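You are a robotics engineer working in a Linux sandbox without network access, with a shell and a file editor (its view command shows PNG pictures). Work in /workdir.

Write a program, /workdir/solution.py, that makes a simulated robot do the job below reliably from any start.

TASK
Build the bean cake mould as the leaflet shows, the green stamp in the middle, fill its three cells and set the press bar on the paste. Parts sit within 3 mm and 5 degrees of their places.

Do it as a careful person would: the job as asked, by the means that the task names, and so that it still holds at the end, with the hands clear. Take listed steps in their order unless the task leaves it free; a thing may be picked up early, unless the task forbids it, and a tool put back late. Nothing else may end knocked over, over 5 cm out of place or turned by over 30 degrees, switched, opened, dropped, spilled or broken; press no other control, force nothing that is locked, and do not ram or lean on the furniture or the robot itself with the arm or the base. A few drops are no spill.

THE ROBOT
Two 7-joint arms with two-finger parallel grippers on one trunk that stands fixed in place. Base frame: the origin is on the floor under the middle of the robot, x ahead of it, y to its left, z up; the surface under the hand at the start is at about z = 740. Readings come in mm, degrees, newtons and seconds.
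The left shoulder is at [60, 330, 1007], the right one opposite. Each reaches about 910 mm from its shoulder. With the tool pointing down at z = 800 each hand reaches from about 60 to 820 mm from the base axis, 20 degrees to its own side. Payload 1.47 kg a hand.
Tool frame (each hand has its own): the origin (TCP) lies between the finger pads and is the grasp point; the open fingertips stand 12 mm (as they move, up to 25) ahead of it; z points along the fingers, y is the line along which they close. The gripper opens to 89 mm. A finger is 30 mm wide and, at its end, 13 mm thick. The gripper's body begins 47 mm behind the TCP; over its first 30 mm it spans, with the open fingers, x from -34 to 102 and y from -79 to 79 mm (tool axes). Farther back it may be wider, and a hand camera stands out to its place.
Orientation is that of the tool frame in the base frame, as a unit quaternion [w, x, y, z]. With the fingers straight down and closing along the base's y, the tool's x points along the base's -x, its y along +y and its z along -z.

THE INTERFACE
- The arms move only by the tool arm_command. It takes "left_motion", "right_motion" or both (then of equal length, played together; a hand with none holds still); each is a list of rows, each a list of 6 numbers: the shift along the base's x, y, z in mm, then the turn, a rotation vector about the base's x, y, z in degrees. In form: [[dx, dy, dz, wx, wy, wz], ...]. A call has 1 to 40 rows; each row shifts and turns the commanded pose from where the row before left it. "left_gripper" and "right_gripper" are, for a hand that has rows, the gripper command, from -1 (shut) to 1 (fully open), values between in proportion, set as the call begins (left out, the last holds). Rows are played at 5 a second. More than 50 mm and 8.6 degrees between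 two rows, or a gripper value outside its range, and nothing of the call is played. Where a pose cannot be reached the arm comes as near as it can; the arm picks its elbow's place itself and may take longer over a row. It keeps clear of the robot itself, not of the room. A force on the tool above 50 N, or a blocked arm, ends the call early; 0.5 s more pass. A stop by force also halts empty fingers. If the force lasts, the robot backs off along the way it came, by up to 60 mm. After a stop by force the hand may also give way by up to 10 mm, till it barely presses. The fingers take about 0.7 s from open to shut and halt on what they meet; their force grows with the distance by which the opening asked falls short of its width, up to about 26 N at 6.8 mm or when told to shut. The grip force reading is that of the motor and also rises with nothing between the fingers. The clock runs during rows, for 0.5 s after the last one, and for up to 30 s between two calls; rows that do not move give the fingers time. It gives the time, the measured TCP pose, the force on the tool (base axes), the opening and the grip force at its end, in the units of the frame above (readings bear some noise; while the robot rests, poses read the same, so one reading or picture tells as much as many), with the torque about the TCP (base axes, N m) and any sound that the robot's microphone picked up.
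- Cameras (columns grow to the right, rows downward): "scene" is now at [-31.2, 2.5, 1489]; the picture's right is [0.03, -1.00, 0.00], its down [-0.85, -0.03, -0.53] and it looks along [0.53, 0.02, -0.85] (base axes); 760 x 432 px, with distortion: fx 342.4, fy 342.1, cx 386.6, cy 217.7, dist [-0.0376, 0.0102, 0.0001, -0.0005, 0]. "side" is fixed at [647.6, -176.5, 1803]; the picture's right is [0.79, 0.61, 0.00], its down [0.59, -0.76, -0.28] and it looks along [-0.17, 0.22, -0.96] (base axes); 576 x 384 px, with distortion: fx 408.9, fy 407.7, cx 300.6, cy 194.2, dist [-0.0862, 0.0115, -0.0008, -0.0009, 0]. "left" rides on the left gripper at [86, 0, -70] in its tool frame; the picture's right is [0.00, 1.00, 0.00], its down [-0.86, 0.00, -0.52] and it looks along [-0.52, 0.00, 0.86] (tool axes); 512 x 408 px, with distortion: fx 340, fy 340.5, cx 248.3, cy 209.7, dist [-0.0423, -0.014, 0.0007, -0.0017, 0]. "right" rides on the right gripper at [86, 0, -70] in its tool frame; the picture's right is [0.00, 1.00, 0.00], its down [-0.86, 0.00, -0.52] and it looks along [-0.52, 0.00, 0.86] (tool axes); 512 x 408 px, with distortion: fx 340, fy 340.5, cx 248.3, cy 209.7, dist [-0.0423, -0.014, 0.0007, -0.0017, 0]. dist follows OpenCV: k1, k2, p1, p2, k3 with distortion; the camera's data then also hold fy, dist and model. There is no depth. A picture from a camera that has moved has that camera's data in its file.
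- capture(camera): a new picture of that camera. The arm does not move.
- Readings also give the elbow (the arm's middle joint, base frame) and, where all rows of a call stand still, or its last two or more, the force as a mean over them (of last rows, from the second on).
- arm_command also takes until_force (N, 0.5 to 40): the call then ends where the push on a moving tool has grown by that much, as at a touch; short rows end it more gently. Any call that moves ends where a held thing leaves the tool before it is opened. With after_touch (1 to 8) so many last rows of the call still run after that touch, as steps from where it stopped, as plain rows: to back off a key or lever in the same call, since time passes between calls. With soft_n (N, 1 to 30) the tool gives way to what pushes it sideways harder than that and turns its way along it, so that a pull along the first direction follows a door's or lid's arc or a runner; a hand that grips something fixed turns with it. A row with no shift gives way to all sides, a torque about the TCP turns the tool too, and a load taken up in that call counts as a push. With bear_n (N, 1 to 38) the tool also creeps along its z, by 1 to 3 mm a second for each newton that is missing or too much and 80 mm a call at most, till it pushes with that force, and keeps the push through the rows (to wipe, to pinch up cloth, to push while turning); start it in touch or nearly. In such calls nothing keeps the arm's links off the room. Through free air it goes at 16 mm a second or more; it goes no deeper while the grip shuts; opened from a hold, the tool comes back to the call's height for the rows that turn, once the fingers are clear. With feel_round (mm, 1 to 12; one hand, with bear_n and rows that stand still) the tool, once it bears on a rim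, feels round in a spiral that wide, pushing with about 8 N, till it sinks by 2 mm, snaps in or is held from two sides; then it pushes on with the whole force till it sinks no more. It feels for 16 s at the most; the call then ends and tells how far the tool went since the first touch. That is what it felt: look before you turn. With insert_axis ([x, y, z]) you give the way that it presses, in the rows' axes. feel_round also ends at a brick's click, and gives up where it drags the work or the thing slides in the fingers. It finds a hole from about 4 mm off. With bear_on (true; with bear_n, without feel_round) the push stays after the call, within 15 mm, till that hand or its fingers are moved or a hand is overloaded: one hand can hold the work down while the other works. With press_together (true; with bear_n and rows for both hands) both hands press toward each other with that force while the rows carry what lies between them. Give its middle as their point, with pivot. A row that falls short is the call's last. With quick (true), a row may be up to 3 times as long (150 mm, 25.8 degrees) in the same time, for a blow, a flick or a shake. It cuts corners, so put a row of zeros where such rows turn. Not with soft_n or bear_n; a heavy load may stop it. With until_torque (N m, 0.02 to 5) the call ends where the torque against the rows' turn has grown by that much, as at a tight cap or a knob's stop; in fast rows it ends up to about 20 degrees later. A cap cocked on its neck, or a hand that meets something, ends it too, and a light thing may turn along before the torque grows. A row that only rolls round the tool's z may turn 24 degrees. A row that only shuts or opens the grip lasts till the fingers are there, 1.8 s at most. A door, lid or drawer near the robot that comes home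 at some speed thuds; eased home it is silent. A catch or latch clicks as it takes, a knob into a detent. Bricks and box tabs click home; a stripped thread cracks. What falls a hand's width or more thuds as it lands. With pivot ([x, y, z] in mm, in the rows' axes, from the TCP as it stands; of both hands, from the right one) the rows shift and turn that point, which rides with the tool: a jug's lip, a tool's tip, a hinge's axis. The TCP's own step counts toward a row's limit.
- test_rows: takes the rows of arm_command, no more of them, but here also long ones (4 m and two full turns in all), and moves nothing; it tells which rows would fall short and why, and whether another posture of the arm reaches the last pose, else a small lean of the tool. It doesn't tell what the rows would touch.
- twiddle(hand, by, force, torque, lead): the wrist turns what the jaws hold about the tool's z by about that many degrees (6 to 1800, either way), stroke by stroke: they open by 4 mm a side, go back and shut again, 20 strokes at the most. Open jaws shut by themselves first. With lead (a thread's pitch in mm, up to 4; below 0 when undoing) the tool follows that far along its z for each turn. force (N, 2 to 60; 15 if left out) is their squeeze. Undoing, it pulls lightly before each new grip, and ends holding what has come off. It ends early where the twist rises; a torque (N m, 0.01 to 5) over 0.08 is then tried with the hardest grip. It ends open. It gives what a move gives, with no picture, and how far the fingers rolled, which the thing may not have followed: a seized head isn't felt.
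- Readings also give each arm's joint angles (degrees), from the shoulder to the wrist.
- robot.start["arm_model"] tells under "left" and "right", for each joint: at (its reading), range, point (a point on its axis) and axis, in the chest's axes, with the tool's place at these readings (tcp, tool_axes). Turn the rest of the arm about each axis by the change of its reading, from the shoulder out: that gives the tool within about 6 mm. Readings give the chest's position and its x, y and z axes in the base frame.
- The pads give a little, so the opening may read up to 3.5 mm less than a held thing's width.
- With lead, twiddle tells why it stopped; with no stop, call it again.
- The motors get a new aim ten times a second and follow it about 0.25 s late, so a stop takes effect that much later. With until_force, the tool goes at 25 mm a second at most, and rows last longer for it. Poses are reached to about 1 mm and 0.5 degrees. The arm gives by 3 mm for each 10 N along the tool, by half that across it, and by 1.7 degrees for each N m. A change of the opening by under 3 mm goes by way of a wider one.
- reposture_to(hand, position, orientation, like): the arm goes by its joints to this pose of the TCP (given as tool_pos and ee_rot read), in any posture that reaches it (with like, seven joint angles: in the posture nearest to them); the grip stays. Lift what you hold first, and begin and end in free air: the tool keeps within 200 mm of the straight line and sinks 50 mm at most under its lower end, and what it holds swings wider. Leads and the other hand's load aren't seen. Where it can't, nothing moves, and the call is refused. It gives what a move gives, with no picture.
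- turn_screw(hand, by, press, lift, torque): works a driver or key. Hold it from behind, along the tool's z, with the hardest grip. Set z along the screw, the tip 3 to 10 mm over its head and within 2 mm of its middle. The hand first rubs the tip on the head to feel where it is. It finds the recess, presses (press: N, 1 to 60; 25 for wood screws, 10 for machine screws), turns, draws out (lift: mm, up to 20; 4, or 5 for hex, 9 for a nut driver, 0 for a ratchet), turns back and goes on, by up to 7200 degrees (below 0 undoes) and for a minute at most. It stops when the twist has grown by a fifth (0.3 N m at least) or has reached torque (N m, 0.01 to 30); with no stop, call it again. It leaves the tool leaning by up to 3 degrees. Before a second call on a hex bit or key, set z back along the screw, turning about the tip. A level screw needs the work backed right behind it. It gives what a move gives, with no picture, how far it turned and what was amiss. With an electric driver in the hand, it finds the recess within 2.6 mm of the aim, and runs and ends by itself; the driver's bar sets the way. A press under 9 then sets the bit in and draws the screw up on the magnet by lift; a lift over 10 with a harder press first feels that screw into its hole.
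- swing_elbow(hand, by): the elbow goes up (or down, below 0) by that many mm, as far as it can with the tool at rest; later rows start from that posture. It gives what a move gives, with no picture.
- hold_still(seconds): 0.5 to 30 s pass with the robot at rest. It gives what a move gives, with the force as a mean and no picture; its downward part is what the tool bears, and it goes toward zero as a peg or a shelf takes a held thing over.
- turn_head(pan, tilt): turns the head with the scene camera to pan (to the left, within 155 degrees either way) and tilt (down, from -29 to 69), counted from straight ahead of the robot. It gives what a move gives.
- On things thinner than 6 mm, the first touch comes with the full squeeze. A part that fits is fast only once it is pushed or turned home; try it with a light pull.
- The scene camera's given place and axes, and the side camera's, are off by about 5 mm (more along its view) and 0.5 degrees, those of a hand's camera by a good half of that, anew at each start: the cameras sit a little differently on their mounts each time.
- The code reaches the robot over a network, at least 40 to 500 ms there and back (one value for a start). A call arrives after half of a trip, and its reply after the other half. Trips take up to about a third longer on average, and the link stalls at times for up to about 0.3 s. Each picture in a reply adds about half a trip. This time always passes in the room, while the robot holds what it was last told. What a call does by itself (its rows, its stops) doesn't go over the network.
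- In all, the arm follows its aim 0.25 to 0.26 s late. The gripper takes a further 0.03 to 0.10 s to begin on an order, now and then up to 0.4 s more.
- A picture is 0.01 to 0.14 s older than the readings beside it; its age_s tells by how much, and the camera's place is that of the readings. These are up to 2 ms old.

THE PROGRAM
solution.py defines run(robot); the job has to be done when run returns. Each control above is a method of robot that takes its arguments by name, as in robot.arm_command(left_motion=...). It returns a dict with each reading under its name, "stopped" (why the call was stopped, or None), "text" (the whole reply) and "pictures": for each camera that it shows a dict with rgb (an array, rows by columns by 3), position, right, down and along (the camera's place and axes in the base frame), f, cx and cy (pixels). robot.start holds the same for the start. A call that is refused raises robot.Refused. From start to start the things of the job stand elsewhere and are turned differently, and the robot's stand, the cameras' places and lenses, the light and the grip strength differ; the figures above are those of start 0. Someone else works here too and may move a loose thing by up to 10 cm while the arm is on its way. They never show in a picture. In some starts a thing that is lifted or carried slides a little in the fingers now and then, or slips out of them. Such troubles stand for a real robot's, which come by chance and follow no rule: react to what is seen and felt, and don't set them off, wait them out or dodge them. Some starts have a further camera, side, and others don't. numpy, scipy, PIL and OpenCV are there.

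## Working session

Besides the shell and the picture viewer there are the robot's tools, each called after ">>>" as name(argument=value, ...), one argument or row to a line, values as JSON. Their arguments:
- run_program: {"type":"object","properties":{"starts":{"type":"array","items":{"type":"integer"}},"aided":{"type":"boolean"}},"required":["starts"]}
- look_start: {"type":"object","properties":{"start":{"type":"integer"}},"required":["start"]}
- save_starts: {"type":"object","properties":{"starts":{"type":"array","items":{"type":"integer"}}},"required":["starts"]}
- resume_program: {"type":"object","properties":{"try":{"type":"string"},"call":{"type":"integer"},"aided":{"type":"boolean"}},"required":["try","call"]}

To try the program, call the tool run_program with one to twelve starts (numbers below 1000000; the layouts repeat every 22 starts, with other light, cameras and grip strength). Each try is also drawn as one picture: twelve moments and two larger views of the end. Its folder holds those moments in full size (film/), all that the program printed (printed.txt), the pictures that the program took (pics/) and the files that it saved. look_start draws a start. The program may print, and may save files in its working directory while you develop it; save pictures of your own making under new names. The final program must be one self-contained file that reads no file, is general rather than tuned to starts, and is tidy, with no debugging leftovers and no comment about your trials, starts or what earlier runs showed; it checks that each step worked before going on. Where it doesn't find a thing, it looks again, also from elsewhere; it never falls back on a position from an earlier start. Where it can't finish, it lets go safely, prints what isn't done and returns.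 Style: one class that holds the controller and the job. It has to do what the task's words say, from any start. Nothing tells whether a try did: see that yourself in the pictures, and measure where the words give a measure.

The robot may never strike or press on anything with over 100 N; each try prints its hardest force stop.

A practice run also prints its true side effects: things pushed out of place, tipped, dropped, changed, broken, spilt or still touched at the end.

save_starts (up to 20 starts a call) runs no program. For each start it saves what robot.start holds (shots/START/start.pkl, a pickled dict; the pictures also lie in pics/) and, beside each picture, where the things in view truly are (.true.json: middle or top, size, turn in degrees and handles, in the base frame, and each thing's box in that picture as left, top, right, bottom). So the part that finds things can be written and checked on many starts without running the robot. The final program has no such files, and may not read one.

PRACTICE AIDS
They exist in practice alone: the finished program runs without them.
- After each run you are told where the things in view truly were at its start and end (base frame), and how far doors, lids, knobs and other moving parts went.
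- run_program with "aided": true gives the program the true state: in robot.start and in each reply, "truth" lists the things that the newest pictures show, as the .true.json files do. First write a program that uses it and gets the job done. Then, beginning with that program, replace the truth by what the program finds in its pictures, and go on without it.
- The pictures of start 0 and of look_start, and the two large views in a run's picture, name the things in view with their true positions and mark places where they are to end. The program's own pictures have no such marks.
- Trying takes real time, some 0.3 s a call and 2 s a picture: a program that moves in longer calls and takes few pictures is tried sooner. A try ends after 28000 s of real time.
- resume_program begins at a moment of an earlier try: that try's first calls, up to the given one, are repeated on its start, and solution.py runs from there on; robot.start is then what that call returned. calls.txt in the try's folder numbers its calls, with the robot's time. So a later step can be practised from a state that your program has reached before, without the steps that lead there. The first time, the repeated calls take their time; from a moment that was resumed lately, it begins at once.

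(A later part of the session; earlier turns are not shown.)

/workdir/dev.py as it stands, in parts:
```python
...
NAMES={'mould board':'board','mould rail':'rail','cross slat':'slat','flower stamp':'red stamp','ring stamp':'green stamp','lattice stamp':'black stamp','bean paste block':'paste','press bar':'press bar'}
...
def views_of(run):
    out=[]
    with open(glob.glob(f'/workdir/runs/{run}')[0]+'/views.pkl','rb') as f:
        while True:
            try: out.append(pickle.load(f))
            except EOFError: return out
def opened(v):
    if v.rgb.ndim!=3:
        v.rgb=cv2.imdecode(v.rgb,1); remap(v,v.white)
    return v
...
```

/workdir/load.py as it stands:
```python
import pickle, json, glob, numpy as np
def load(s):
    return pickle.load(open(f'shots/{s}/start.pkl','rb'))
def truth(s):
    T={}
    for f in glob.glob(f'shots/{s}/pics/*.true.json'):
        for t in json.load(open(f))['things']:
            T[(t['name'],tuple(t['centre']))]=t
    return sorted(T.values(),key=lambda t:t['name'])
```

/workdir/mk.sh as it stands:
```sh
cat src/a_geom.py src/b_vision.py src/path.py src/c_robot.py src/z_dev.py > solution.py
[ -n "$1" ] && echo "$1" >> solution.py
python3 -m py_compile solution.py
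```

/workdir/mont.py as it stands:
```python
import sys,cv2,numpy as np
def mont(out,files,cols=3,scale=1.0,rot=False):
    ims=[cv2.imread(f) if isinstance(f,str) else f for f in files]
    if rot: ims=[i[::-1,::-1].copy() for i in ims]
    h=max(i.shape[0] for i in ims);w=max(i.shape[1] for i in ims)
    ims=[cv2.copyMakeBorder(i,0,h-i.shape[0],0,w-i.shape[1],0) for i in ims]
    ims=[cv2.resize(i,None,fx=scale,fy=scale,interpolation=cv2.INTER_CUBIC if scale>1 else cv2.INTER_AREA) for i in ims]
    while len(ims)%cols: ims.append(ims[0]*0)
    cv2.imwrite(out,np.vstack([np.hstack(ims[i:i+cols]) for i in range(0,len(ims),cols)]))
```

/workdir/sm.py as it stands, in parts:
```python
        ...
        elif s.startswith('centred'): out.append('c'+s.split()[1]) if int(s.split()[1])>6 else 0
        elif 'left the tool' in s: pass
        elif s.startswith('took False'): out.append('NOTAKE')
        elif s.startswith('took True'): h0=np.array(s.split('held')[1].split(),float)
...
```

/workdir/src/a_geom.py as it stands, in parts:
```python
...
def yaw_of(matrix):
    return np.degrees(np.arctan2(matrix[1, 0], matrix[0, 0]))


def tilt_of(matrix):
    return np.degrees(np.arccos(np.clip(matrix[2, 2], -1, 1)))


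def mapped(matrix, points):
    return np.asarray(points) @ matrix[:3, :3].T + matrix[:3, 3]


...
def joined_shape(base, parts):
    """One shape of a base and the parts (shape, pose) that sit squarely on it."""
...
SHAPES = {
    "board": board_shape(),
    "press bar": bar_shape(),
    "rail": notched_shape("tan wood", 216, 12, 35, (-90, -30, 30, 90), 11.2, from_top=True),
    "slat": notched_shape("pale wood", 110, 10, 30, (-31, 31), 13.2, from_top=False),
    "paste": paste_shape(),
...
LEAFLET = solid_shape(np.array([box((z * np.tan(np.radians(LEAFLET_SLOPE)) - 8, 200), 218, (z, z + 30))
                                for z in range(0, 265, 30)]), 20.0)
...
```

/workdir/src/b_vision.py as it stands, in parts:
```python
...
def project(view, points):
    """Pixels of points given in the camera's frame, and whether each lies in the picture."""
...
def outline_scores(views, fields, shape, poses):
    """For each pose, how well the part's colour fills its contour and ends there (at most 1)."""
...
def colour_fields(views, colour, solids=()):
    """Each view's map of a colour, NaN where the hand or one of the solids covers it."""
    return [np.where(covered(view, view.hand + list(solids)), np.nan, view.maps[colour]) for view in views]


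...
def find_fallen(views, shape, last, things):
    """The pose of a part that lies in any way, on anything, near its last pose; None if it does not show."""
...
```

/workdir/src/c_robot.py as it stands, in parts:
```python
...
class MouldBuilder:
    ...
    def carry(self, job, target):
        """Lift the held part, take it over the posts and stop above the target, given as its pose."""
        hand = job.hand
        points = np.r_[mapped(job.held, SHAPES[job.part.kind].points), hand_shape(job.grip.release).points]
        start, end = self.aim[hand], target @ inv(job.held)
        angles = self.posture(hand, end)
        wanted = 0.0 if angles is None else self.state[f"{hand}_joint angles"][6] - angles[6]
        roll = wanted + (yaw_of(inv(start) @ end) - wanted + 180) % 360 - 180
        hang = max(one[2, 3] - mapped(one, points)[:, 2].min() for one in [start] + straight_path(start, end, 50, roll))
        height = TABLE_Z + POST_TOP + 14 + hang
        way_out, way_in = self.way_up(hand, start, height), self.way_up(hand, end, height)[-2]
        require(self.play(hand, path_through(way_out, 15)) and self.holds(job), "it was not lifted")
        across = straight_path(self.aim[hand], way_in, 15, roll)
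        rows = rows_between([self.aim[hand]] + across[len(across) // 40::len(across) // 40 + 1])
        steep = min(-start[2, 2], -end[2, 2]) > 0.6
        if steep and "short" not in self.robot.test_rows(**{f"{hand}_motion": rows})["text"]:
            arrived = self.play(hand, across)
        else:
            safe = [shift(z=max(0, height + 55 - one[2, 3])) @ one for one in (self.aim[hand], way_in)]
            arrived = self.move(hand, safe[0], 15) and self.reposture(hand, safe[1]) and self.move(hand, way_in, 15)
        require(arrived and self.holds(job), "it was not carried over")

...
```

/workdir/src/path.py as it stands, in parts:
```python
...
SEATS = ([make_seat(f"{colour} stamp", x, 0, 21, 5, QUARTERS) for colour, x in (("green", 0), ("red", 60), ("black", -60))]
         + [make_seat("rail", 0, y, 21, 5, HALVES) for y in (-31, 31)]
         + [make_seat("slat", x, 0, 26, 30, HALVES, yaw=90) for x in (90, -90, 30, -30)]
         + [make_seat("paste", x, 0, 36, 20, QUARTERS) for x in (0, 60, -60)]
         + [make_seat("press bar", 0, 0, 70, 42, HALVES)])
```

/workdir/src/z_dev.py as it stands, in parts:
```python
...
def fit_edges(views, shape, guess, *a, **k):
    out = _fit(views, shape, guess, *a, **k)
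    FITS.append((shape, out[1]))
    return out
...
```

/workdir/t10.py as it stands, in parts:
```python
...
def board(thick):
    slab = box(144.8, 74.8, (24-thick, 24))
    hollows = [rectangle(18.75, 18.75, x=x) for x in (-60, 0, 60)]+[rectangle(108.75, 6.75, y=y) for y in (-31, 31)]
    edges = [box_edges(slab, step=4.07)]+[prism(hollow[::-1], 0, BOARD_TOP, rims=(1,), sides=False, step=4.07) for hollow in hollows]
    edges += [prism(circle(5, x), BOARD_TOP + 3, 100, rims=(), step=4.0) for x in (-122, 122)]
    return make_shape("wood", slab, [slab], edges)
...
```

```bash
cd /workdir && python3 - <<'E'
s=open('sm.py').read()
s=s.replace("        elif 'left the tool' in s: pass\n","""        elif 'left the tool' in s or s.endswith('heard: thud'): pass
        elif s.startswith('inhand'): out.append('ih!'+s[7:]) if float(s.split()[-1])<0.7 else 0
        elif s.startswith('HANDED'): out.append('HANDED'); h0=np.array(s.split('held')[1].split(),float)
        elif s.startswith('SETBACK'): out.append('<'+re.sub(r' #\\d+','',s[8:]).replace('it was ','').replace('it is ','')+'>')
        elif s.startswith('FOUND'):
            m=re.match(r'FOUND #\\d+ (v\\d+) (-?\\d+ -?\\d+ -?\\d+) yaw (-?\\d+) tilt (\\d+) true (-?\\d+ -?\\d+ -?\\d+) yaw (-?\\d+) tilt (\\d+)',s)
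            if m:
                a,b=(np.array(m[i].split(),float) for i in (2,5)); e=np.linalg.norm((a-b)[:2]); dt=min(abs(int(m[4])-int(m[7])),abs(180-int(m[4])-int(m[7])) if 'paste' in cur else 999)
                out.append(f'[{m[1]} {m[5]} t{m[7]}]' if e<3.5 and dt<5 and abs(a-b)[2]<9 else '[BAD '+s[6:]+']')
            else: out.append('[BAD '+s[6:]+']')
""")
open('sm.py','w').write(s)
E
sh mk.sh "DROP={'stamp':.6,'rail':.6,'slat':.5,'paste':.5,'bar':.7}"
```

```text
(no output)
```

>>> run_program(
  starts=[30,31,32,33,34,35],
  aided=true,
)

```text
start 30: the program ran to its end; ended at 1601 s after 752 calls; force stops 0; side effects: none; picture: runs/017_start30/film.png
truly, at the start (base frame, mm): mould board middle [521.0, 24.0, 796.0], turned -92.0 degrees; mould rail middle [468.0, 313.0, 757.0], turned -103.0 degrees; mould rail middle [529.0, 378.0, 757.0], turned -94.0 degrees; cross slat middle [829.0, 399.0, 755.0], turned 171.0 degrees; cross slat middle [650.0, 383.0, 755.0], turned -104.0 degrees; cross slat middle [691.0, 174.0, 755.0], turned 172.0 degrees; cross slat middle [712.0, 246.0, 755.0], turned 179.0 degrees; flower stamp middle [483.0, -296.0, 748.0], turned -175.0 degrees; ring stamp middle [489.0, -192.0, 748.0], turned -14.0 degrees; lattice stamp middle [491.0, -376.0, 748.0], turned 176.0 degrees; bean paste block middle [705.0, -386.0, 757.0], turned 40.0 degrees; bean paste block middle [827.0, -259.0, 757.0], turned 25.0 degrees; bean paste block middle [742.0, -237.0, 757.0], turned -167.0 degrees; press bar middle [702.0, -1.0, 765.0], turned -95.0 degrees; paste tray middle [609.0, -270.0, 744.0], turned -90.0 degrees
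truly, at the end (base frame, mm): mould board middle [521.0, 24.0, 796.0], turned -92.0 degrees; mould rail middle [490.0, 25.0, 778.0], turned -92.0 degrees; mould rail middle [552.0, 23.0, 778.0], turned -92.0 degrees; cross slat middle [518.0, -66.0, 781.0], turned 178.0 degrees; cross slat middle [524.0, 114.0, 781.0], turned 178.0 degrees; cross slat middle [520.0, -6.0, 781.0], turned -2.0 degrees; cross slat middle [522.0, 54.0, 781.0], turned 178.0 degrees; flower stamp middle [523.0, 85.0, 769.0], turned 178.0 degrees; ring stamp middle [521.0, 24.0, 769.0], turned -2.0 degrees; lattice stamp middle [519.0, -35.0, 769.0], turned 178.0 degrees; bean paste block middle [521.0, 24.0, 793.0], turned 88.0 degrees; bean paste block middle [519.0, -35.0, 793.0], turned 88.0 degrees; bean paste block middle [524.0, 84.0, 793.0], turned -92.0 degrees; press bar middle [521.0, 24.0, 835.0], turned -92.0 degrees; ribbed tin middle [524.0, -630.0, 759.0], turned -90.0 degrees

start 31: the program ran to its end; ended at 1235 s after 601 calls; force stops 0; side effects: none; picture: runs/017_start31/film.png
truly, at the start (base frame, mm): mould board middle [578.0, -67.0, 796.0], turned -95.0 degrees; mould rail middle [477.0, 263.0, 757.0], turned -73.0 degrees; mould rail middle [544.0, 230.0, 757.0], turned -90.0 degrees; cross slat middle [664.0, 346.0, 755.0], turned 110.0 degrees; cross slat middle [803.0, 216.0, 755.0], turned -15.0 degrees; cross slat middle [642.0, 242.0, 755.0], turned 5.0 degrees; cross slat middle [787.0, 321.0, 755.0], turned 105.0 degrees; flower stamp middle [504.0, -506.0, 748.0], turned -159.0 degrees; ring stamp middle [507.0, -295.0, 748.0], turned -75.0 degrees; lattice stamp middle [490.0, -429.0, 748.0], turned 119.0 degrees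; bean paste block middle [728.0, -269.0, 757.0], turned 142.0 degrees; bean paste block middle [766.0, -425.0, 757.0], turned 125.0 degrees; bean paste block middle [600.0, -386.0, 761.0], turned 117.0 degrees; press bar middle [714.0, -26.0, 765.0], turned 90.0 degrees; paste tray middle [609.0, -370.0, 744.0], turned -90.0 degrees
truly, at the end (base frame, mm): mould board middle [576.0, -69.0, 796.0], turned -95.0 degrees; mould rail middle [606.0, -72.0, 778.0], turned -95.0 degrees; mould rail middle [544.0, -66.0, 778.0], turned -95.0 degrees; cross slat middle [568.0, -158.0, 781.0], turned -5.0 degrees; cross slat middle [577.0, -39.0, 781.0], turned -5.0 degrees; cross slat middle [582.0, 21.0, 781.0], turned -5.0 degrees; cross slat middle [572.0, -99.0, 781.0], turned -5.0 degrees; flower stamp middle [580.0, -8.0, 769.0], turned -95.0 degrees; ring stamp middle [576.0, -68.0, 769.0], turned -95.0 degrees; lattice stamp middle [570.0, -128.0, 769.0], turned 175.0 degrees; bean paste block middle [570.0, -127.0, 793.0], turned 175.0 degrees; bean paste block middle [580.0, -7.0, 793.0], turned 176.0 degrees; bean paste block middle [576.0, -69.0, 793.0], turned 175.0 degrees; press bar middle [576.0, -68.0, 835.0], turned 85.0 degrees; bean dumpling pack middle [504.0, 705.0, 749.0], turned -86.0 degrees; ribbed tin middle [524.0, -730.0, 759.0], turned -90.0 degrees

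start 32: the program ran to its end; ended at 1957 s after 808 calls; force stops 0; side effects: none; picture: runs/017_start32/film.png
truly, at the start (base frame, mm): mould board middle [623.0, -23.0, 796.0], turned -95.0 degrees; mould rail middle [508.0, 57.0, 757.0], turned -90.0 degrees; mould rail middle [570.0, 283.0, 757.0], turned -104.0 degrees; cross slat middle [659.0, 348.0, 755.0], turned 115.0 degrees; cross slat middle [832.0, 298.0, 755.0], turned 54.0 degrees; cross slat middle [497.0, 373.0, 755.0], turned 96.0 degrees; cross slat middle [760.0, 472.0, 755.0], turned 111.0 degrees; flower stamp middle [513.0, -411.0, 748.0], turned 2.0 degrees; ring stamp middle [532.0, -237.0, 748.0], turned 164.0 degrees; lattice stamp middle [529.0, -325.0, 748.0], turned -110.0 degrees; bean paste block middle [840.0, -312.0, 757.0], turned -110.0 degrees; bean paste block middle [512.0, -484.0, 757.0], turned 131.0 degrees; bean paste block middle [647.0, -257.0, 761.0], turned 165.0 degrees; press bar middle [765.0, -100.0, 765.0], turned -95.0 degrees; paste tray middle [638.0, -318.0, 744.0], turned -88.0 degrees
truly, at the end (base frame, mm): mould board middle [619.0, -26.0, 796.0], turned -95.0 degrees; mould rail middle [650.0, -29.0, 778.0], turned -95.0 degrees; mould rail middle [589.0, -24.0, 778.0], turned -95.0 degrees; cross slat middle [786.0, 94.0, 745.0], turned 5.0 degrees; cross slat middle [716.0, 304.0, 745.0], turned 52.0 degrees; cross slat middle [627.0, 63.0, 781.0], turned -5.0 degrees; cross slat middle [612.0, -116.0, 781.0], turned 175.0 degrees; flower stamp middle [624.0, 34.0, 769.0], turned -5.0 degrees; ring stamp middle [619.0, -26.0, 769.0], turned 175.0 degrees; lattice stamp middle [614.0, -86.0, 769.0], turned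 -5.0 degrees; bean paste block middle [840.0, -312.0, 757.0], turned -110.0 degrees; bean paste block middle [512.0, -484.0, 757.0], turned 131.0 degrees; bean paste block middle [640.0, -258.0, 761.0], turned 167.0 degrees; press bar middle [765.0, -100.0, 765.0], turned -95.0 degrees; ribbed tin middle [574.0, -680.0, 759.0], turned -90.0 degrees
Not done: the slat could not be seated.

start 33: the program ran to its end; ended at 1032 s after 553 calls; force stops 0; side effects: none; picture: runs/017_start33/film.png
truly, at the start (base frame, mm): mould board middle [479.0, 1.0, 796.0], turned -98.0 degrees; mould rail middle [400.0, 322.0, 757.0], turned -85.0 degrees; mould rail middle [465.0, 402.0, 757.0], turned 89.0 degrees; cross slat middle [689.0, 311.0, 755.0], turned -87.0 degrees; cross slat middle [519.0, 290.0, 755.0], turned 92.0 degrees; cross slat middle [634.0, 431.0, 755.0], turned -35.0 degrees; cross slat middle [684.0, 180.0, 755.0], turned 12.0 degrees; flower stamp middle [463.0, -444.0, 748.0], turned 143.0 degrees; ring stamp middle [461.0, -228.0, 748.0], turned -78.0 degrees; lattice stamp middle [430.0, -351.0, 748.0], turned 38.0 degrees; bean paste block middle [696.0, -264.0, 757.0], turned 129.0 degrees; bean paste block middle [572.0, -396.0, 761.0], turned -175.0 degrees; bean paste block middle [651.0, -347.0, 757.0], turned 52.0 degrees; press bar middle [699.0, -64.0, 765.0], turned -90.0 degrees; paste tray middle [559.0, -320.0, 744.0], turned -90.0 degrees
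truly, at the end (base frame, mm): mould board middle [479.0, 0.0, 796.0], turned -98.0 degrees; mould rail middle [510.0, -5.0, 778.0], turned -98.0 degrees; mould rail middle [449.0, 4.0, 778.0], turned 82.0 degrees; cross slat middle [476.0, -30.0, 781.0], turned 172.0 degrees; cross slat middle [492.0, 89.0, 781.0], turned -8.0 degrees; cross slat middle [484.0, 30.0, 781.0], turned -8.0 degrees; cross slat middle [467.0, -89.0, 781.0], turned -8.0 degrees; flower stamp middle [487.0, 59.0, 769.0], turned 172.0 degrees; ring stamp middle [479.0, 0.0, 769.0], turned -98.0 degrees; lattice stamp middle [471.0, -60.0, 769.0], turned 82.0 degrees; bean paste block middle [470.0, -60.0, 793.0], turned 172.0 degrees; bean paste block middle [487.0, 61.0, 793.0], turned -98.0 degrees; bean paste block middle [480.0, 0.0, 793.0], turned 82.0 degrees; press bar middle [478.0, -1.0, 835.0], turned -98.0 degrees; ribbed tin middle [474.0, -680.0, 759.0], turned -90.0 degrees; bean dumpling pack middle [454.0, 755.0, 749.0], turned -86.0 degrees

start 34: the program ran to its end; ended at 2014 s after 961 calls; force stops 0; side effects: none; picture: runs/017_start34/film.png
truly, at the start (base frame, mm): mould board middle [567.0, -65.0, 796.0], turned -90.0 degrees; mould rail middle [426.0, 241.0, 757.0], turned -91.0 degrees; mould rail middle [585.0, 212.0, 757.0], turned -91.0 degrees; cross slat middle [739.0, 132.0, 755.0], turned 178.0 degrees; cross slat middle [677.0, 209.0, 755.0], turned 162.0 degrees; cross slat middle [542.0, 391.0, 755.0], turned -48.0 degrees; cross slat middle [516.0, 169.0, 755.0], turned 107.0 degrees; flower stamp middle [441.0, -476.0, 748.0], turned -164.0 degrees; ring stamp middle [504.0, -269.0, 748.0], turned 23.0 degrees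; lattice stamp middle [473.0, -406.0, 748.0], turned -91.0 degrees; bean paste block middle [616.0, -340.0, 761.0], turned -69.0 degrees; bean paste block middle [707.0, -262.0, 757.0], turned 97.0 degrees; bean paste block middle [814.0, -411.0, 757.0], turned -26.0 degrees; press bar middle [721.0, -31.0, 765.0], turned -87.0 degrees; paste tray middle [603.0, -395.0, 744.0], turned -93.0 degrees
truly, at the end (base frame, mm): mould board middle [550.0, -67.0, 796.0], turned -92.0 degrees; mould rail middle [581.0, -68.0, 778.0], turned 88.0 degrees; mould rail middle [519.0, -67.0, 778.0], turned -92.0 degrees; cross slat middle [551.0, -37.0, 781.0], turned 178.0 degrees; cross slat middle [553.0, 23.0, 781.0], turned 178.0 degrees; cross slat middle [549.0, -97.0, 781.0], turned 178.0 degrees; cross slat middle [546.0, -157.0, 781.0], turned -2.0 degrees; flower stamp middle [553.0, -7.0, 769.0], turned 178.0 degrees; ring stamp middle [550.0, -67.0, 769.0], turned -2.0 degrees; lattice stamp middle [548.0, -127.0, 769.0], turned -92.0 degrees; bean paste block middle [553.0, -7.0, 793.0], turned 178.0 degrees; bean paste block middle [552.0, -68.0, 793.0], turned 88.0 degrees; bean paste block middle [549.0, -126.0, 793.0], turned -2.0 degrees; press bar middle [550.0, -67.0, 835.0], turned -92.0 degrees; bean dumpling pack middle [504.0, 705.0, 749.0], turned -86.0 degrees; ribbed tin middle [524.0, -730.0, 759.0], turned -90.0 degrees

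start 35: the program ran to its end; ended at 2208 s after 934 calls; force stops 0; side effects: cm rail0 was dropped, not set down; cm paste2 was dropped, not set down; cm bar was dropped, not set down; picture: runs/017_start35/film.png
truly, at the start (base frame, mm): mould board middle [621.0, 86.0, 796.0], turned -98.0 degrees; mould rail middle [528.0, 425.0, 757.0], turned -84.0 degrees; mould rail middle [580.0, 393.0, 757.0], turned -95.0 degrees; cross slat middle [814.0, 491.0, 755.0], turned 118.0 degrees; cross slat middle [654.0, 502.0, 755.0], turned -85.0 degrees; cross slat middle [714.0, 372.0, 755.0], turned 11.0 degrees; cross slat middle [736.0, 320.0, 755.0], turned 5.0 degrees; flower stamp middle [540.0, -307.0, 748.0], turned -123.0 degrees; ring stamp middle [507.0, -204.0, 748.0], turned -6.0 degrees; lattice stamp middle [561.0, -115.0, 748.0], turned -26.0 degrees; bean paste block middle [771.0, -269.0, 757.0], turned 152.0 degrees; bean paste block middle [650.0, -302.0, 761.0], turned 42.0 degrees; bean paste block middle [749.0, -121.0, 757.0], turned -80.0 degrees; press bar middle [772.0, 64.0, 765.0], turned -91.0 degrees; paste tray middle [659.0, -220.0, 744.0], turned -90.0 degrees
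truly, at the end (base frame, mm): mould board middle [621.0, 86.0, 796.0], turned -98.0 degrees; mould rail middle [737.0, 119.0, 746.0], turned -94.0 degrees; mould rail middle [590.0, 91.0, 778.0], turned 82.0 degrees; cross slat middle [617.0, 57.0, 781.0], turned -8.0 degrees; cross slat middle [625.0, 117.0, 781.0], turned 172.0 degrees; cross slat middle [608.0, -3.0, 781.0], turned -8.0 degrees; cross slat middle [633.0, 176.0, 781.0], turned -8.0 degrees; flower stamp middle [630.0, 145.0, 769.0], turned -98.0 degrees; ring stamp middle [622.0, 87.0, 769.0], turned -8.0 degrees; lattice stamp middle [613.0, 27.0, 769.0], turned -8.0 degrees; bean paste block middle [630.0, 145.0, 793.0], turned 172.0 degrees; bean paste block middle [621.0, 86.0, 793.0], turned 82.0 degrees; bean paste block middle [613.0, 27.0, 793.0], turned 172.0 degrees; press bar middle [824.0, 71.0, 762.0], turned -94.0 degrees; ribbed tin middle [574.0, -580.0, 759.0], turned -90.0 degrees
Not done: no press bar was found that a hand can take.
```

```bash
cd /workdir; python3 sm.py '017*' | sed 's/pasteR/p/g; s/not carried over/nc/g; s/not lifted/nl/g; s/ last / /g; s/ board / b /g'
```

```text
017_start30 greenRv14: <DROP 124> <it slipped out v18 520 25 124 b 1 1> [v21 521 23 29 t0] ok; redRv21: <DROP 126> <nc v24 483 -224 126 b -249 28> [v27 484 -224 8 t0] r b r r slatLv62/l24: <nc v65 558 236 131 b 213 -30> [v68 576 295 15 t0] s slatLv76/l24: <nc v79 588 165 126 b 142 -62> [BAD #273 v82 691 174 15 yaw -8 tilt 0 true 607 223 15 yaw 178 tilt 0] slatLv82/l24: <no longer there v83 691 174 -0 b 155 -165> [BAD #290 v86 691 174 15 yaw -8 tilt 0 true 607 223 15 yaw 178 tilt 0] slatLv86/l24: <no longer there v87 691 174 -0 b 155 -165> [BAD #308 v90 691 175 15 yaw -8 tilt 0 true 607 223 15 yaw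 178 tilt 0] slatLv90/l24: <no longer there v91 691 175 -0 b 156 -165> [BAD #326 v94 690 175 15 yaw -7 tilt 0 true 607 223 15 yaw 178 tilt 0] s slatLv103: <no longer there v106 697 176 -0 b 158 -170> [BAD #373 v109 691 174 15 yaw -9 tilt 0 true 607 223 15 yaw 178 tilt 0] slatLv109: <no longer there v111 697 173 -0 b 155 -171> [BAD #393 v114 686 175 15 yaw -8 tilt 0 true 607 223 15 yaw 178 tilt 0] slatLv114: <no longer there v117 691 174 -0 b 155 -164> [BAD #415 v120 692 174 15 yaw -9 tilt 0 true 607 223 15 yaw 178 tilt 0] slatLv120: <no longer there v122 697 173 -0 b 155 -170> [BAD #435 v125 692 174 15 yaw -9 tilt 0 true 607 223 15 yaw 178 tilt 0] slatLv125: <no longer there v127 698 172 -0 b 154 -171> [BAD #455 v130 687 174 15 yaw -9 tilt 0 true 607 223 15 yaw 178 tilt 0] slatLv130: <no longer there v132 696 173 -0 b 155 -170> [v135 607 223 15 t0] s slatLv144: <DROP 126> <nc v147 570 104 126 b 81 -44> [v150 623 83 23 t89] <RESCUE handover 22s> slatLv150/l90: <the hand met something v152 623 69 22 b 47 -99> [v155 623 83 23 t89] <RESCUE handover 28s> slatLv155/l90: <the hand met something v157 626 98 22 b 77 -101> [v160 623 83 23 t89] <RESCUE handover 26s> slatLv160/l90: HANDED <#592 test_rows right hand would fall short: row 26 (row 26: joint 7 at its end (1 is at the shoulder); short by 1.0 mm and 3.0 degrees; another posture of the arm reaches> ok; pv172: SLIDE(v177 2,5,-2) ok; p pv189/l16: <DROP 118> <nl v192 825 -260 119 b -272 -315> <#668 arm_command: right hand out of reach, approached as far as the arm can: row 4 (row 4: the arm is stretched; short by 8.0 mm and 0.0 degrees)> [v195 825 -260 17 t0] pv195/l16: <no longer there v197 825 -261 -1 b -272 -316> [v200 764 -220 17 t0] p p 

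017_start31 greenRv14: <nl v18 510 -295 88 b -233 48> [v21 505 -299 8 t0] g redRv30: <DROP 111> <nl v34 496 -503 111 b -441 41> [v37 450 -510 8 t0] redRv37: SLIDE(v41 1,3,-2) ok; blackRv46: <DROP 125> <nc v49 565 -142 126 b -75 6> [v52 564 -151 34 t0] b r railLv69: <DROP 127> <nc v72 545 -22 127 b 44 35> [v75 545 -21 43 t0] r slatLv83/l24: <DROP 126> <nc v86 629 187 126 b 259 -28> [v89 621 186 15 t0] s s s slatLv115/l10: <nc v119 610 110 132 b 182 -20> [v122 616 152 15 t0] s pv131: <DROP 127> <nc v134 619 -176 127 b -102 -52> [v137 692 -184 21 t90] p p <RESCUE handover 12s> pv154/l90: <DROP 127> <nl v158 694 -202 127 b -122 -130> [v161 692 -185 21 t90] <RESCUE handover 10s> pv161/l90: HANDED ok; pressRv173/l10: <DROP 125> <it slipped out v177 575 -68 125 b 0 0> [v180 576 -68 95 t0] ok; 

017_start32 greenRv14: <DROP 125> <nc v18 519 -227 125 b -214 84> [v21 539 -218 8 t0] g redRv29: <DROP 127> <nc v32 573 -181 126 b -162 34> [v35 562 -197 8 t0] redRv35: SLIDE(v40 -1,4,1) sup0.34@v44 ok; blackRv45/l6: <no longer there v46 529 -325 -0 b -306 63> [v49 518 -380 8 t0] blackRv49/l6: <DROP 127> <nc v52 586 -169 127 b -146 21> [v55 554 -247 8 t0] b railLv64: <DROP 125> <it slipped out v69 650 -28 126 b 1 -31> [v72 650 -29 38 t0] ok; r slatLv80/l24: <DROP 135> <nc v84 614 92 135 b 117 15> [v87 526 10 24 t90] <RESCUE handover 38s> slatRv87/l90: <#313 reposture_to REFUSED it found no way there; nothing moved> <nc v91 525 -5 269 b 13 95> [v95 525 12 23 t90] <RESCUE handover 33s> slatRv95/l90: <#343 reposture_to REFUSED it found no way there; nothing moved> <nc v99 524 -4 267 b 13 95> [v103 524 12 23 t90] <RESCUE handover 31s> slatRv103/l90: HANDED SLIDE(v111 0,5,-3) ok; slatLv115/l30: <DROP 136> <nc v119 633 119 137 b 147 -2> [v122 620 147 22 t97] <RESCUE handover 24s> slatLv122/l90: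 HANDED <#456 reposture_to REFUSED it found no way there; nothing moved> <nc v129 622 -27 253 b -0 -4> <#458 reposture_to REFUSED it found no way there; nothing moved> <#459 arm_command: heard: thud, thud> [BAD #471 v132 none true 786 94 5 yaw 5 tilt 90] s slatLv140/l10/c12: <DROP 129> <nl v143 722 293 129 b 329 -74> [v146 713 301 5 t90] <RESCUE handover 16s> slatLv146/l90: <#534 reposture_to REFUSED it found no way there; nothing moved> <nc v149 724 291 259 b 326 -77> [v153 714 300 5 t90] <RESCUE handover 19s> slatLv153/l90: <the hand met something v155 726 291 4 b 326 -78> [v158 714 300 5 t90] <RESCUE handover 24s> slatLv158/l90: <#587 reposture_to REFUSED it found no way there; nothing moved> <nc v162 688 292 234 b 324 -41> [v166 714 300 5 t90] <RESCUE handover 15s> slatLv166/l90: <the hand met something v168 726 291 5 b 326 -79> [v171 716 301 5 t90] <RESCUE handover 17s> slatLv171/l90: <nl v174 728 290 161 b 326 -81> [v177 716 306 5 t90] <RESCUE handover 17s> slatLv177/l90: <#661 reposture_to REFUSED it found no way there; nothing moved> <nc v181 726 295 258 b 331 -79> [v185 715 306 5 t90] <RESCUE handover 15s> slatLv185/l90: <the hand met something v187 727 297 4 b 332 -79> [v190 716 306 5 t90] <RESCUE handover 17s> slatLv190/l90: <#714 reposture_to REFUSED it found no way there; nothing moved> <nc v194 725 297 258 b 333 -77> [v198 716 306 5 t90] <RESCUE handover 15s> slatLv198/l90: <the hand met something v200 727 297 5 b 332 -79> [v203 715 306 5 t90] <RESCUE handover 19s> slatLv203/l90: <#766 reposture_to REFUSED it found no way there; nothing moved> <nc v207 728 296 269 b 332 -81> [v211 715 305 5 t90] <RESCUE handover 17s> slatLv211/l90: <the hand met something v213 726 295 5 b 331 -78> [v216 716 304 5 t90] <UNFINISHED> 

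017_start33 g r b r r slatLv55/l24: SLIDE(v59 -2,5,-1) ok; slatLv63/l24: <DROP 134> <nc v66 560 311 134 b 319 -37> [v69 566 351 5 t90] s slatLv78: <DROP 126> <nc v81 552 402 126 b 408 -17> [v84 536 409 22 t9] s <RESCUE handover 30s> slatLv93/l90: HANDED ok; p pv113: <DROP 126> <nc v116 531 -138 126 b -128 -71> [v119 572 -160 21 t90] p <RESCUE handover 13s> pv127/l90: <DROP 270> <the hand met something v134 479 -0 240 b -1 -0> [v138 573 -160 21 t90] <RESCUE handover 19s> pv138/l90: HANDED ok; pressRv149: <nl v152 610 -65 126 b -45 -139> [v155 670 -64 25 t0] p 

017_start34 greenRv14: <DROP 127> <nc v17 541 -146 127 b -82 26> [v20 541 -146 34 t0] g redRv30: <DROP 127> <nc v33 465 -390 128 b -325 102> [v36 445 -348 8 t0] r b railLv54: <DROP 127> <nc v58 525 62 127 b 130 38> [BAD #211 v61 584 212 17 yaw -91 tilt 0 true 532 68 40 yaw -70 tilt 91] railLv61: bsup0.26@v67 feel! <it does not go in v79 593 -123 25 b 6 -31> [BAD #274 v83 427 242 17 yaw 90 tilt 0 true 531 68 40 yaw -71 tilt 91] railLv83: <no longer there v84 585 212 -0 b 340 -27> [v87 531 68 40 t91] <RESCUE handover 21s> railLv87/l90: HANDED SLIDE(v105 0,0,-3) <it does not go in v108 590 -132 24 b -4 -29> [v112 472 -408 21 t4] railRv112: SLIDE(v116 -2,-0,3) <it does not go in v129 588 -128 24 b 0 -30> [v133 474 -406 21 t4] railLv133: bsup0.51@v138 <it does not go in v151 583 -129 25 b 0 -29> [v155 427 241 17 t0] railRv155: SLIDE(v159 -0,0,3) ok; railLv164/l20: <DROP 126> <nc v168 490 45 126 b 111 69> [v171 490 46 43 t0] r s slatLv189/l24: <DROP 139> <nc v192 547 82 139 b 150 11> [BAD #620 v195 516 170 15 yaw -71 tilt 0 true 543 109 15 yaw -176 tilt 0] slatLv195/l24: <no longer there v196 541 389 0 b 457 22> [BAD #635 v199 544 118 22 yaw 12 tilt 153 true 543 109 15 yaw -176 tilt 0] s s <RESCUE handover 25s> slatLv218/l165: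 <no longer there v219 544 111 35 b 179 14> [v222 543 109 15 t0] s p pv241: <DROP 124> <nc v245 561 -49 123 b 18 -11> [v248 555 -8 66 t90] <RESCUE handover 18s> pasteLv248/l90: HANDED <#816 test_rows right hand would fall short: row 16, 17, 18, 19, 20, 21, 22, 23, 24, 25, 26, 27, 28, 29, 30 (row 16: joint 7 at its end (1 is at the shoulder); short by 3.> SLIDE(v259 -3,2,0) <NOT SEATED #830 v260 -2.7 1.5 0.0 -0.0 -0.0 -0.2> p pv269/l8/c-8: <DROP 127> <nc v273 602 -298 127 b -229 -59> [v276 620 -321 21 t0] p pressRv284/l10: <DROP 125> <nc v287 631 -36 126 b 33 -80> [v290 721 -26 25 t0] p 

017_start35 greenRv14/l6: <DROP 75> <nl v17 488 -210 75 b -312 90> [v20 489 -213 8 t0] g redRv28/l12: <DROP 127> <nc v31 541 -307 127 b -400 24> [v34 546 -307 8 t0] r blackRv42: <nc v45 614 27 126 b -60 -1> [v48 613 26 29 t0] ok; railLv48: <DROP 126> <nc v51 582 273 126 b 180 65> [BAD #196 v54 586 287 35 yaw 76 tilt 170 true 586 286 35 yaw -104 tilt 10] <RESCUE handover 16s> railLv54/l180: HANDED <#223 reposture_to REFUSED it found no way there; nothing moved> <nc v60 620 88 284 b 1 1> <#225 reposture_to REFUSED it found no way there; nothing moved> [BAD #238 v63 616 71 275 yaw 168 tilt 95 true 577 138 32 yaw 73 tilt 90] <RESCUE putdown 10s> railRv63/l30/c-12: <no longer there v64 617 88 277 b 1 5> [BAD #255 v67 none true 577 138 32 yaw 73 tilt 90] railLv67: <nl v70 580 392 89 b 297 84> [v73 582 393 17 t0] railLv73: <nl v76 583 394 117 b 299 82> [v79 566 396 6 t90] <RESCUE handover 15s> railLv79/l90: <nl v83 582 396 187 b 301 83> [v84 568 395 6 t90] <RESCUE handover 15s> railLv84/l90: HANDED <#345 reposture_to REFUSED it found no way there; nothing moved> <nc v91 620 87 296 b 0 1> [BAD #363 v95 560 -115 24 yaw 154 tilt 0 true 577 138 32 yaw 73 tilt 90] railRv95/l10: SLIDE(v99 0,2,-3) ok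; <SEARCH #397 v106 rail []> <SEARCH #408 v109 rail []> <SEARCH #419 v112 rail []> <SEARCH #428 v115 rail []> <SEARCH #439 v118 rail []> <SEARCH #452 v121 rail []> <SEARCH #466 v124 rail []> <SEARCH #480 v127 rail ['667 129 776 -78 -68 60']> <RESCUE handover 12s> railLv127/l90/c-12: <no longer there v128 667 129 36 b 48 -40> [v131 577 138 32 t90] <RESCUE handover 13s> railLv131/l90: <DROP 149> <nl v134 594 133 150 b 42 33> [v137 561 153 32 t90] <RESCUE handover 13s> railLv137/l90: HANDED <#545 reposture_to REFUSED it found no way there; nothing moved> <nc v143 622 88 276 b 1 -1> <#547 reposture_to REFUSED it found no way there; nothing moved> [BAD #556 v145 664 92 34 yaw -98 tilt 91 true 754 106 43 yaw -140 tilt 0] <RESCUE handover 15s> railLv145/l90/c-12: <no longer there v146 682 89 34 b 12 -60> [BAD #574 v149 652 82 37 yaw -98 tilt 1 true 754 106 43 yaw -140 tilt 0] railLv149: SLIDE(v154 12,-0,-0) ok; s slatLv166/l24: SLIDE(v170 -0,5,-4) ok; s s p p pv206/l8: <DROP 126> <nc v209 681 -84 127 b -161 -83> [v212 739 -148 17 t180] p pressLv220/l20/c-6: <DROP 127> <nc v223 693 71 128 b -5 -73> [BAD #816 v226 none true 824 71 22 yaw -94 tilt 90] <SEARCH #825 v229 press bar []> <SEARCH #836 v232 press bar []> <SEARCH #847 v235 press bar []> <SEARCH #856 v238 press bar []> <SEARCH #867 v241 press bar []> <SEARCH #880 v244 press bar []> <SEARCH #894 v247 press bar []> <SEARCH #908 v250 press bar []> <SEARCH #916 v252 press bar []> <SEARCH #930 v255 press bar []> <UNFINISHED> 
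```

```bash
cd /workdir && export OMP_NUM_THREADS=1 && cat > mkcases.py <<'E'
from dev import *
import os,re
cases=pickle.load(open('cases.pkl','rb')) if os.path.exists('cases.pkl') else []
for d in sorted(glob.glob('runs/'+sys.argv[1])):
    run=os.path.basename(d); V=views_of(run); seen=[]
    print(run,[(t['tilt']) for t in V[-1].truth if 'paste block' in t['name']])
    for l in open(d+'/log.txt'):
        m=re.match(r'\s*FOUND #\d+ v(\d+)',l)
        if not m: continue
        j=int(m[1]); i=j
        while V[i-1].caller=='look_from' and j-i<2: i-=1
        vs=V[i:j+1]; v=vs[0]; kind=v.job['kind']; board=V[min(j+1,len(V)-1)].board
        if v.caller!='look_from': continue
        # true things of this kind; known ones are those that match a noted pose
        T={tuple(t['centre']):t for w in vs for t in w.truth if NAMES.get(t['name'])==kind}.values()
        others=[(k,p) for k,p in v.loose]
        me=[n for n,(k,p) in enumerate(others) if k==kind]
        n=min(me,key=lambda n:norm((others[n][1]-v.job['pose'])[:3,3])); last=others.pop(n)[1]
        known=[mapped(p,SHAPES[k].middle) for k,p in others if k==kind]+[mapped(board@w,SHAPES[kind].middle) for q,w in v.built.items() if SEATS[q].kind==kind]
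        T=[t for t in T if all(norm(np.array(t['centre'])-c)>12 for c in known)]
        if not T: continue
        t=min(T,key=lambda t:norm(np.array(t['centre'])[:2]-last[:2,3]))
        if any(norm(np.array(t['centre'])-c)<3 and k==kind for k,c in seen): continue
        seen.append((kind,np.array(t['centre'])))
        cases=[c for c in cases if c['name']!=f'{run}:{j}']
        cases.append(dict(name=f'{run}:{j}',views=vs,kind=kind,last=last,others=others,board=board,built=v.built,leaflet=v.leaflet,truth=t))
pickle.dump(cases,open('cases.pkl','wb')); print(len(cases))
E
python3 mkcases.py '017*'; python3 mkcases.py '015*'|tail -1; cat > tf.py <<'E'
from dev import *
import copy
from multiprocessing import Pool
C=pickle.load(open('cases.pkl','rb'))
def things_of(c):
    m=joined_shape(SHAPES['board'],[(SHAPES[SEATS[i].kind],w) for i,w in c['built'].items()])
    return [(m,c['board'])]+([(LEAFLET,c['leaflet'])] if c['leaflet'] is not None else [])+[(SHAPES[k],p) for k,p in c['others']]
def judge(c,p):
    t=c['truth']
    if p is None: return False
    e=mapped(p,SHAPES[c['kind']].middle)-t['centre']; dt=abs(tilt_of(p)-t['tilt'])
    if c['kind']=='paste': dt=min(dt,abs(180-tilt_of(p)-t['tilt']))
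    return norm(e)<(9.5 if 'bar' in c['kind'] else 4) and dt<5
def one(n):
    c=C[n]; vs=[opened(copy.copy(v)) for v in c['views']]; t0=time.time(); th=things_of(c); sh=SHAPES[c['kind']]
    p=find_fallen(vs,sh,c['last'],th); t=c['truth']; dt=time.time()-t0
    s=(0,0) if p is None else (fit_edges(vs,sh,p,p,(.1,)*6,[(w,o.boxes,-.5) for o,w in th],(.5,))[1],outline_scores(vs,colour_fields(vs,sh.colour),sh,p[None])[0])
    return n,judge(c,p),dt,s,f"{n} {c['name'][4:]} {c['kind']} true {np.array(t['centre'])-(0,0,740)} y{t['yaw']} t{t['tilt']} got "+('none' if p is None else f"{(mapped(p,sh.middle)-(0,0,740)).round()} y{yaw_of(p):.0f} t{tilt_of(p):.0f} sup {s[0]:.2f} col {s[1]:.2f}")
if __name__=='__main__':
    idx=[int(a) for a in sys.argv[1:] if a.isdigit()] or [n for n,c in enumerate(C) if len(sys.argv)<2 or any(a in c['kind'] for a in sys.argv[1:])]
    with Pool(2) as P: R=P.map(one,idx,1)
    for n,ok,dt,s,l in R:
        if not ok or s[0]<0.75: print('ok ' if ok else 'BAD',l)
    print(sum(r[1] for r in R),'of',len(R),'mean time',np.mean([r[2] for r in R]).round(1))
E
python3 tf.py
```

```text
017_start30 [0, 0, 0]
017_start31 [180, 0, 0]
017_start32 [0, 0, 0]
017_start33 [180, 0, 0]
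017_start34 [180, 0, 0]
017_start35 [0, 0, 180]
53
66
ok  4 start30:150 slat true [623.  83.  23.] y175.0 t89 got [624.  84.  22.] y175 t90 sup 0.61 col 0.85
BAD 23 start32:132 slat true [786.  94.   5.] y5.0 t90 got none
BAD 37 start34:195 slat true [543. 109.  15.] y-176.0 t0 got [516. 170.  15.] y-71 t0 sup 0.87 col 0.89
BAD 44 start35:54 rail true [586. 286.  35.] y-104.0 t10 got [586. 287.  35.] y76 t170 sup 0.75 col 0.75
BAD 50 start35:145 rail true [754. 106.  43.] y-140.0 t0 got [664.  92.  34.] y-98 t91 sup 0.61 col 0.51
BAD 52 start35:226 press bar true [824.  71.  22.] y-94.0 t90 got none
BAD 59 start26:68 slat true [558. 119.  41.] y175.0 t0 got [612. 298.  14.] y-23 t0 sup 0.99 col 0.86
60 of 66 mean time 11.3
```

```bash
cd /workdir && grep -n -A200 "TAKE paste" runs/017_start35/log.txt | grep -E "TAKE|DROP|SEATED|FOUND|heard|centred" | head -16 | cut -c1-150; grep -E "^ *7(4|5|6)[0-9]\b" runs/017_start35/calls.txt | cut -c1-150 | head -8;  grep -c thud runs/017_start3*/log.txt; grep -c DROP runs/017_start3*/log.txt; cat > tv.py <<'E'
from tf import *
ims=[]
for a in sys.argv[1:]:
    c=C[int(a)]; t=c['truth']
    for v in c['views']:
        v=opened(copy.copy(v)); px,ins=project(v,mapped(inv(v.pose),[np.array(t['centre'])])); x,y=np.clip(px[0].astype(int),0,(511,407)); h=150
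        pad=lambda a:cv2.copyMakeBorder(a,h,h,h,h,cv2.BORDER_CONSTANT)[y:y+2*h,x:x+2*h]
        ims+=[pad(v.rgb.astype(np.uint8)[:,:,::-1].copy())]
    ims+=[pad(cv2.cvtColor((v.maps[SHAPES[c['kind']].colour]*255).astype(np.uint8),cv2.COLOR_GRAY2BGR))]
mont('pics/m.png',ims,4)
E
python3 tv.py 4 23 44 52
```

```text
238:TAKE paste right #691 v190 t=1590 at 650 -302 743 42 cost 6.0 tilt 0 cant 0 cam 42 tool tilt 0
247-  centred 0 0.0 0.8 0.8 0.1 -0.2 -0.2
248-  SEATED #716 v198 -0.6 0.5 sup 0.16
249:TAKE paste right #716 v198 t=1633 at 772 -270 739 62 cost 17.3 tilt 16 cant 0 cam 62 tool tilt 16
258-  centred 3 -0.2 -0.5 0.4 -0.0 -0.2 -0.4
259-  SEATED #742 v206 -1.1 -0.6 sup 0.29
260:TAKE paste right #742 v206 t=1676 at 749 -121 739 10 cost 13.7 tilt 8 cant 0 cam 10 tool tilt 8
265-  DROP 126
266-  #755 arm_command: heard: thud
269-  FOUND #767 v212 739 -148 17 yaw 70 tilt 1 true 739 -148 17 yaw 160 tilt 180
270:TAKE paste right #767 v212 t=1716 at 739 -148 740 70 cost 6.2 tilt 0 cant 0 cam 70 tool tilt 1
279-  centred 0 0.6 -0.2 0.3 -0.2 0.2 0.3
280-  SEATED #789 v220 -0.1 0.1 sup 0.67
281-TAKE press bar left #789 v220 t=1766 at 772 64 740 89 cost 31.6 tilt 20 cant -6 cam -93 tool tilt 21
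286-  DROP 127
289-  FOUND #816 v226 none true 824 71 22 yaw -94 tilt 90
740 1683.5 s arm_command
741 1683.7 s capture
742 1686.0 s arm_command
743 1686.2 s capture
744 1688.2 s arm_command
745 1688.4 s capture
746 1690.3 s arm_command
747 1693.7 s arm_command
runs/017_start30/log.txt:5
runs/017_start31/log.txt:5
runs/017_start32/log.txt:4
runs/017_start33/log.txt:3
runs/017_start34/log.txt:4
runs/017_start35/log.txt:7
runs/017_start30/log.txt:4
runs/017_start31/log.txt:7
runs/017_start32/log.txt:7
runs/017_start33/log.txt:4
runs/017_start34/log.txt:8
runs/017_start35/log.txt:6
```

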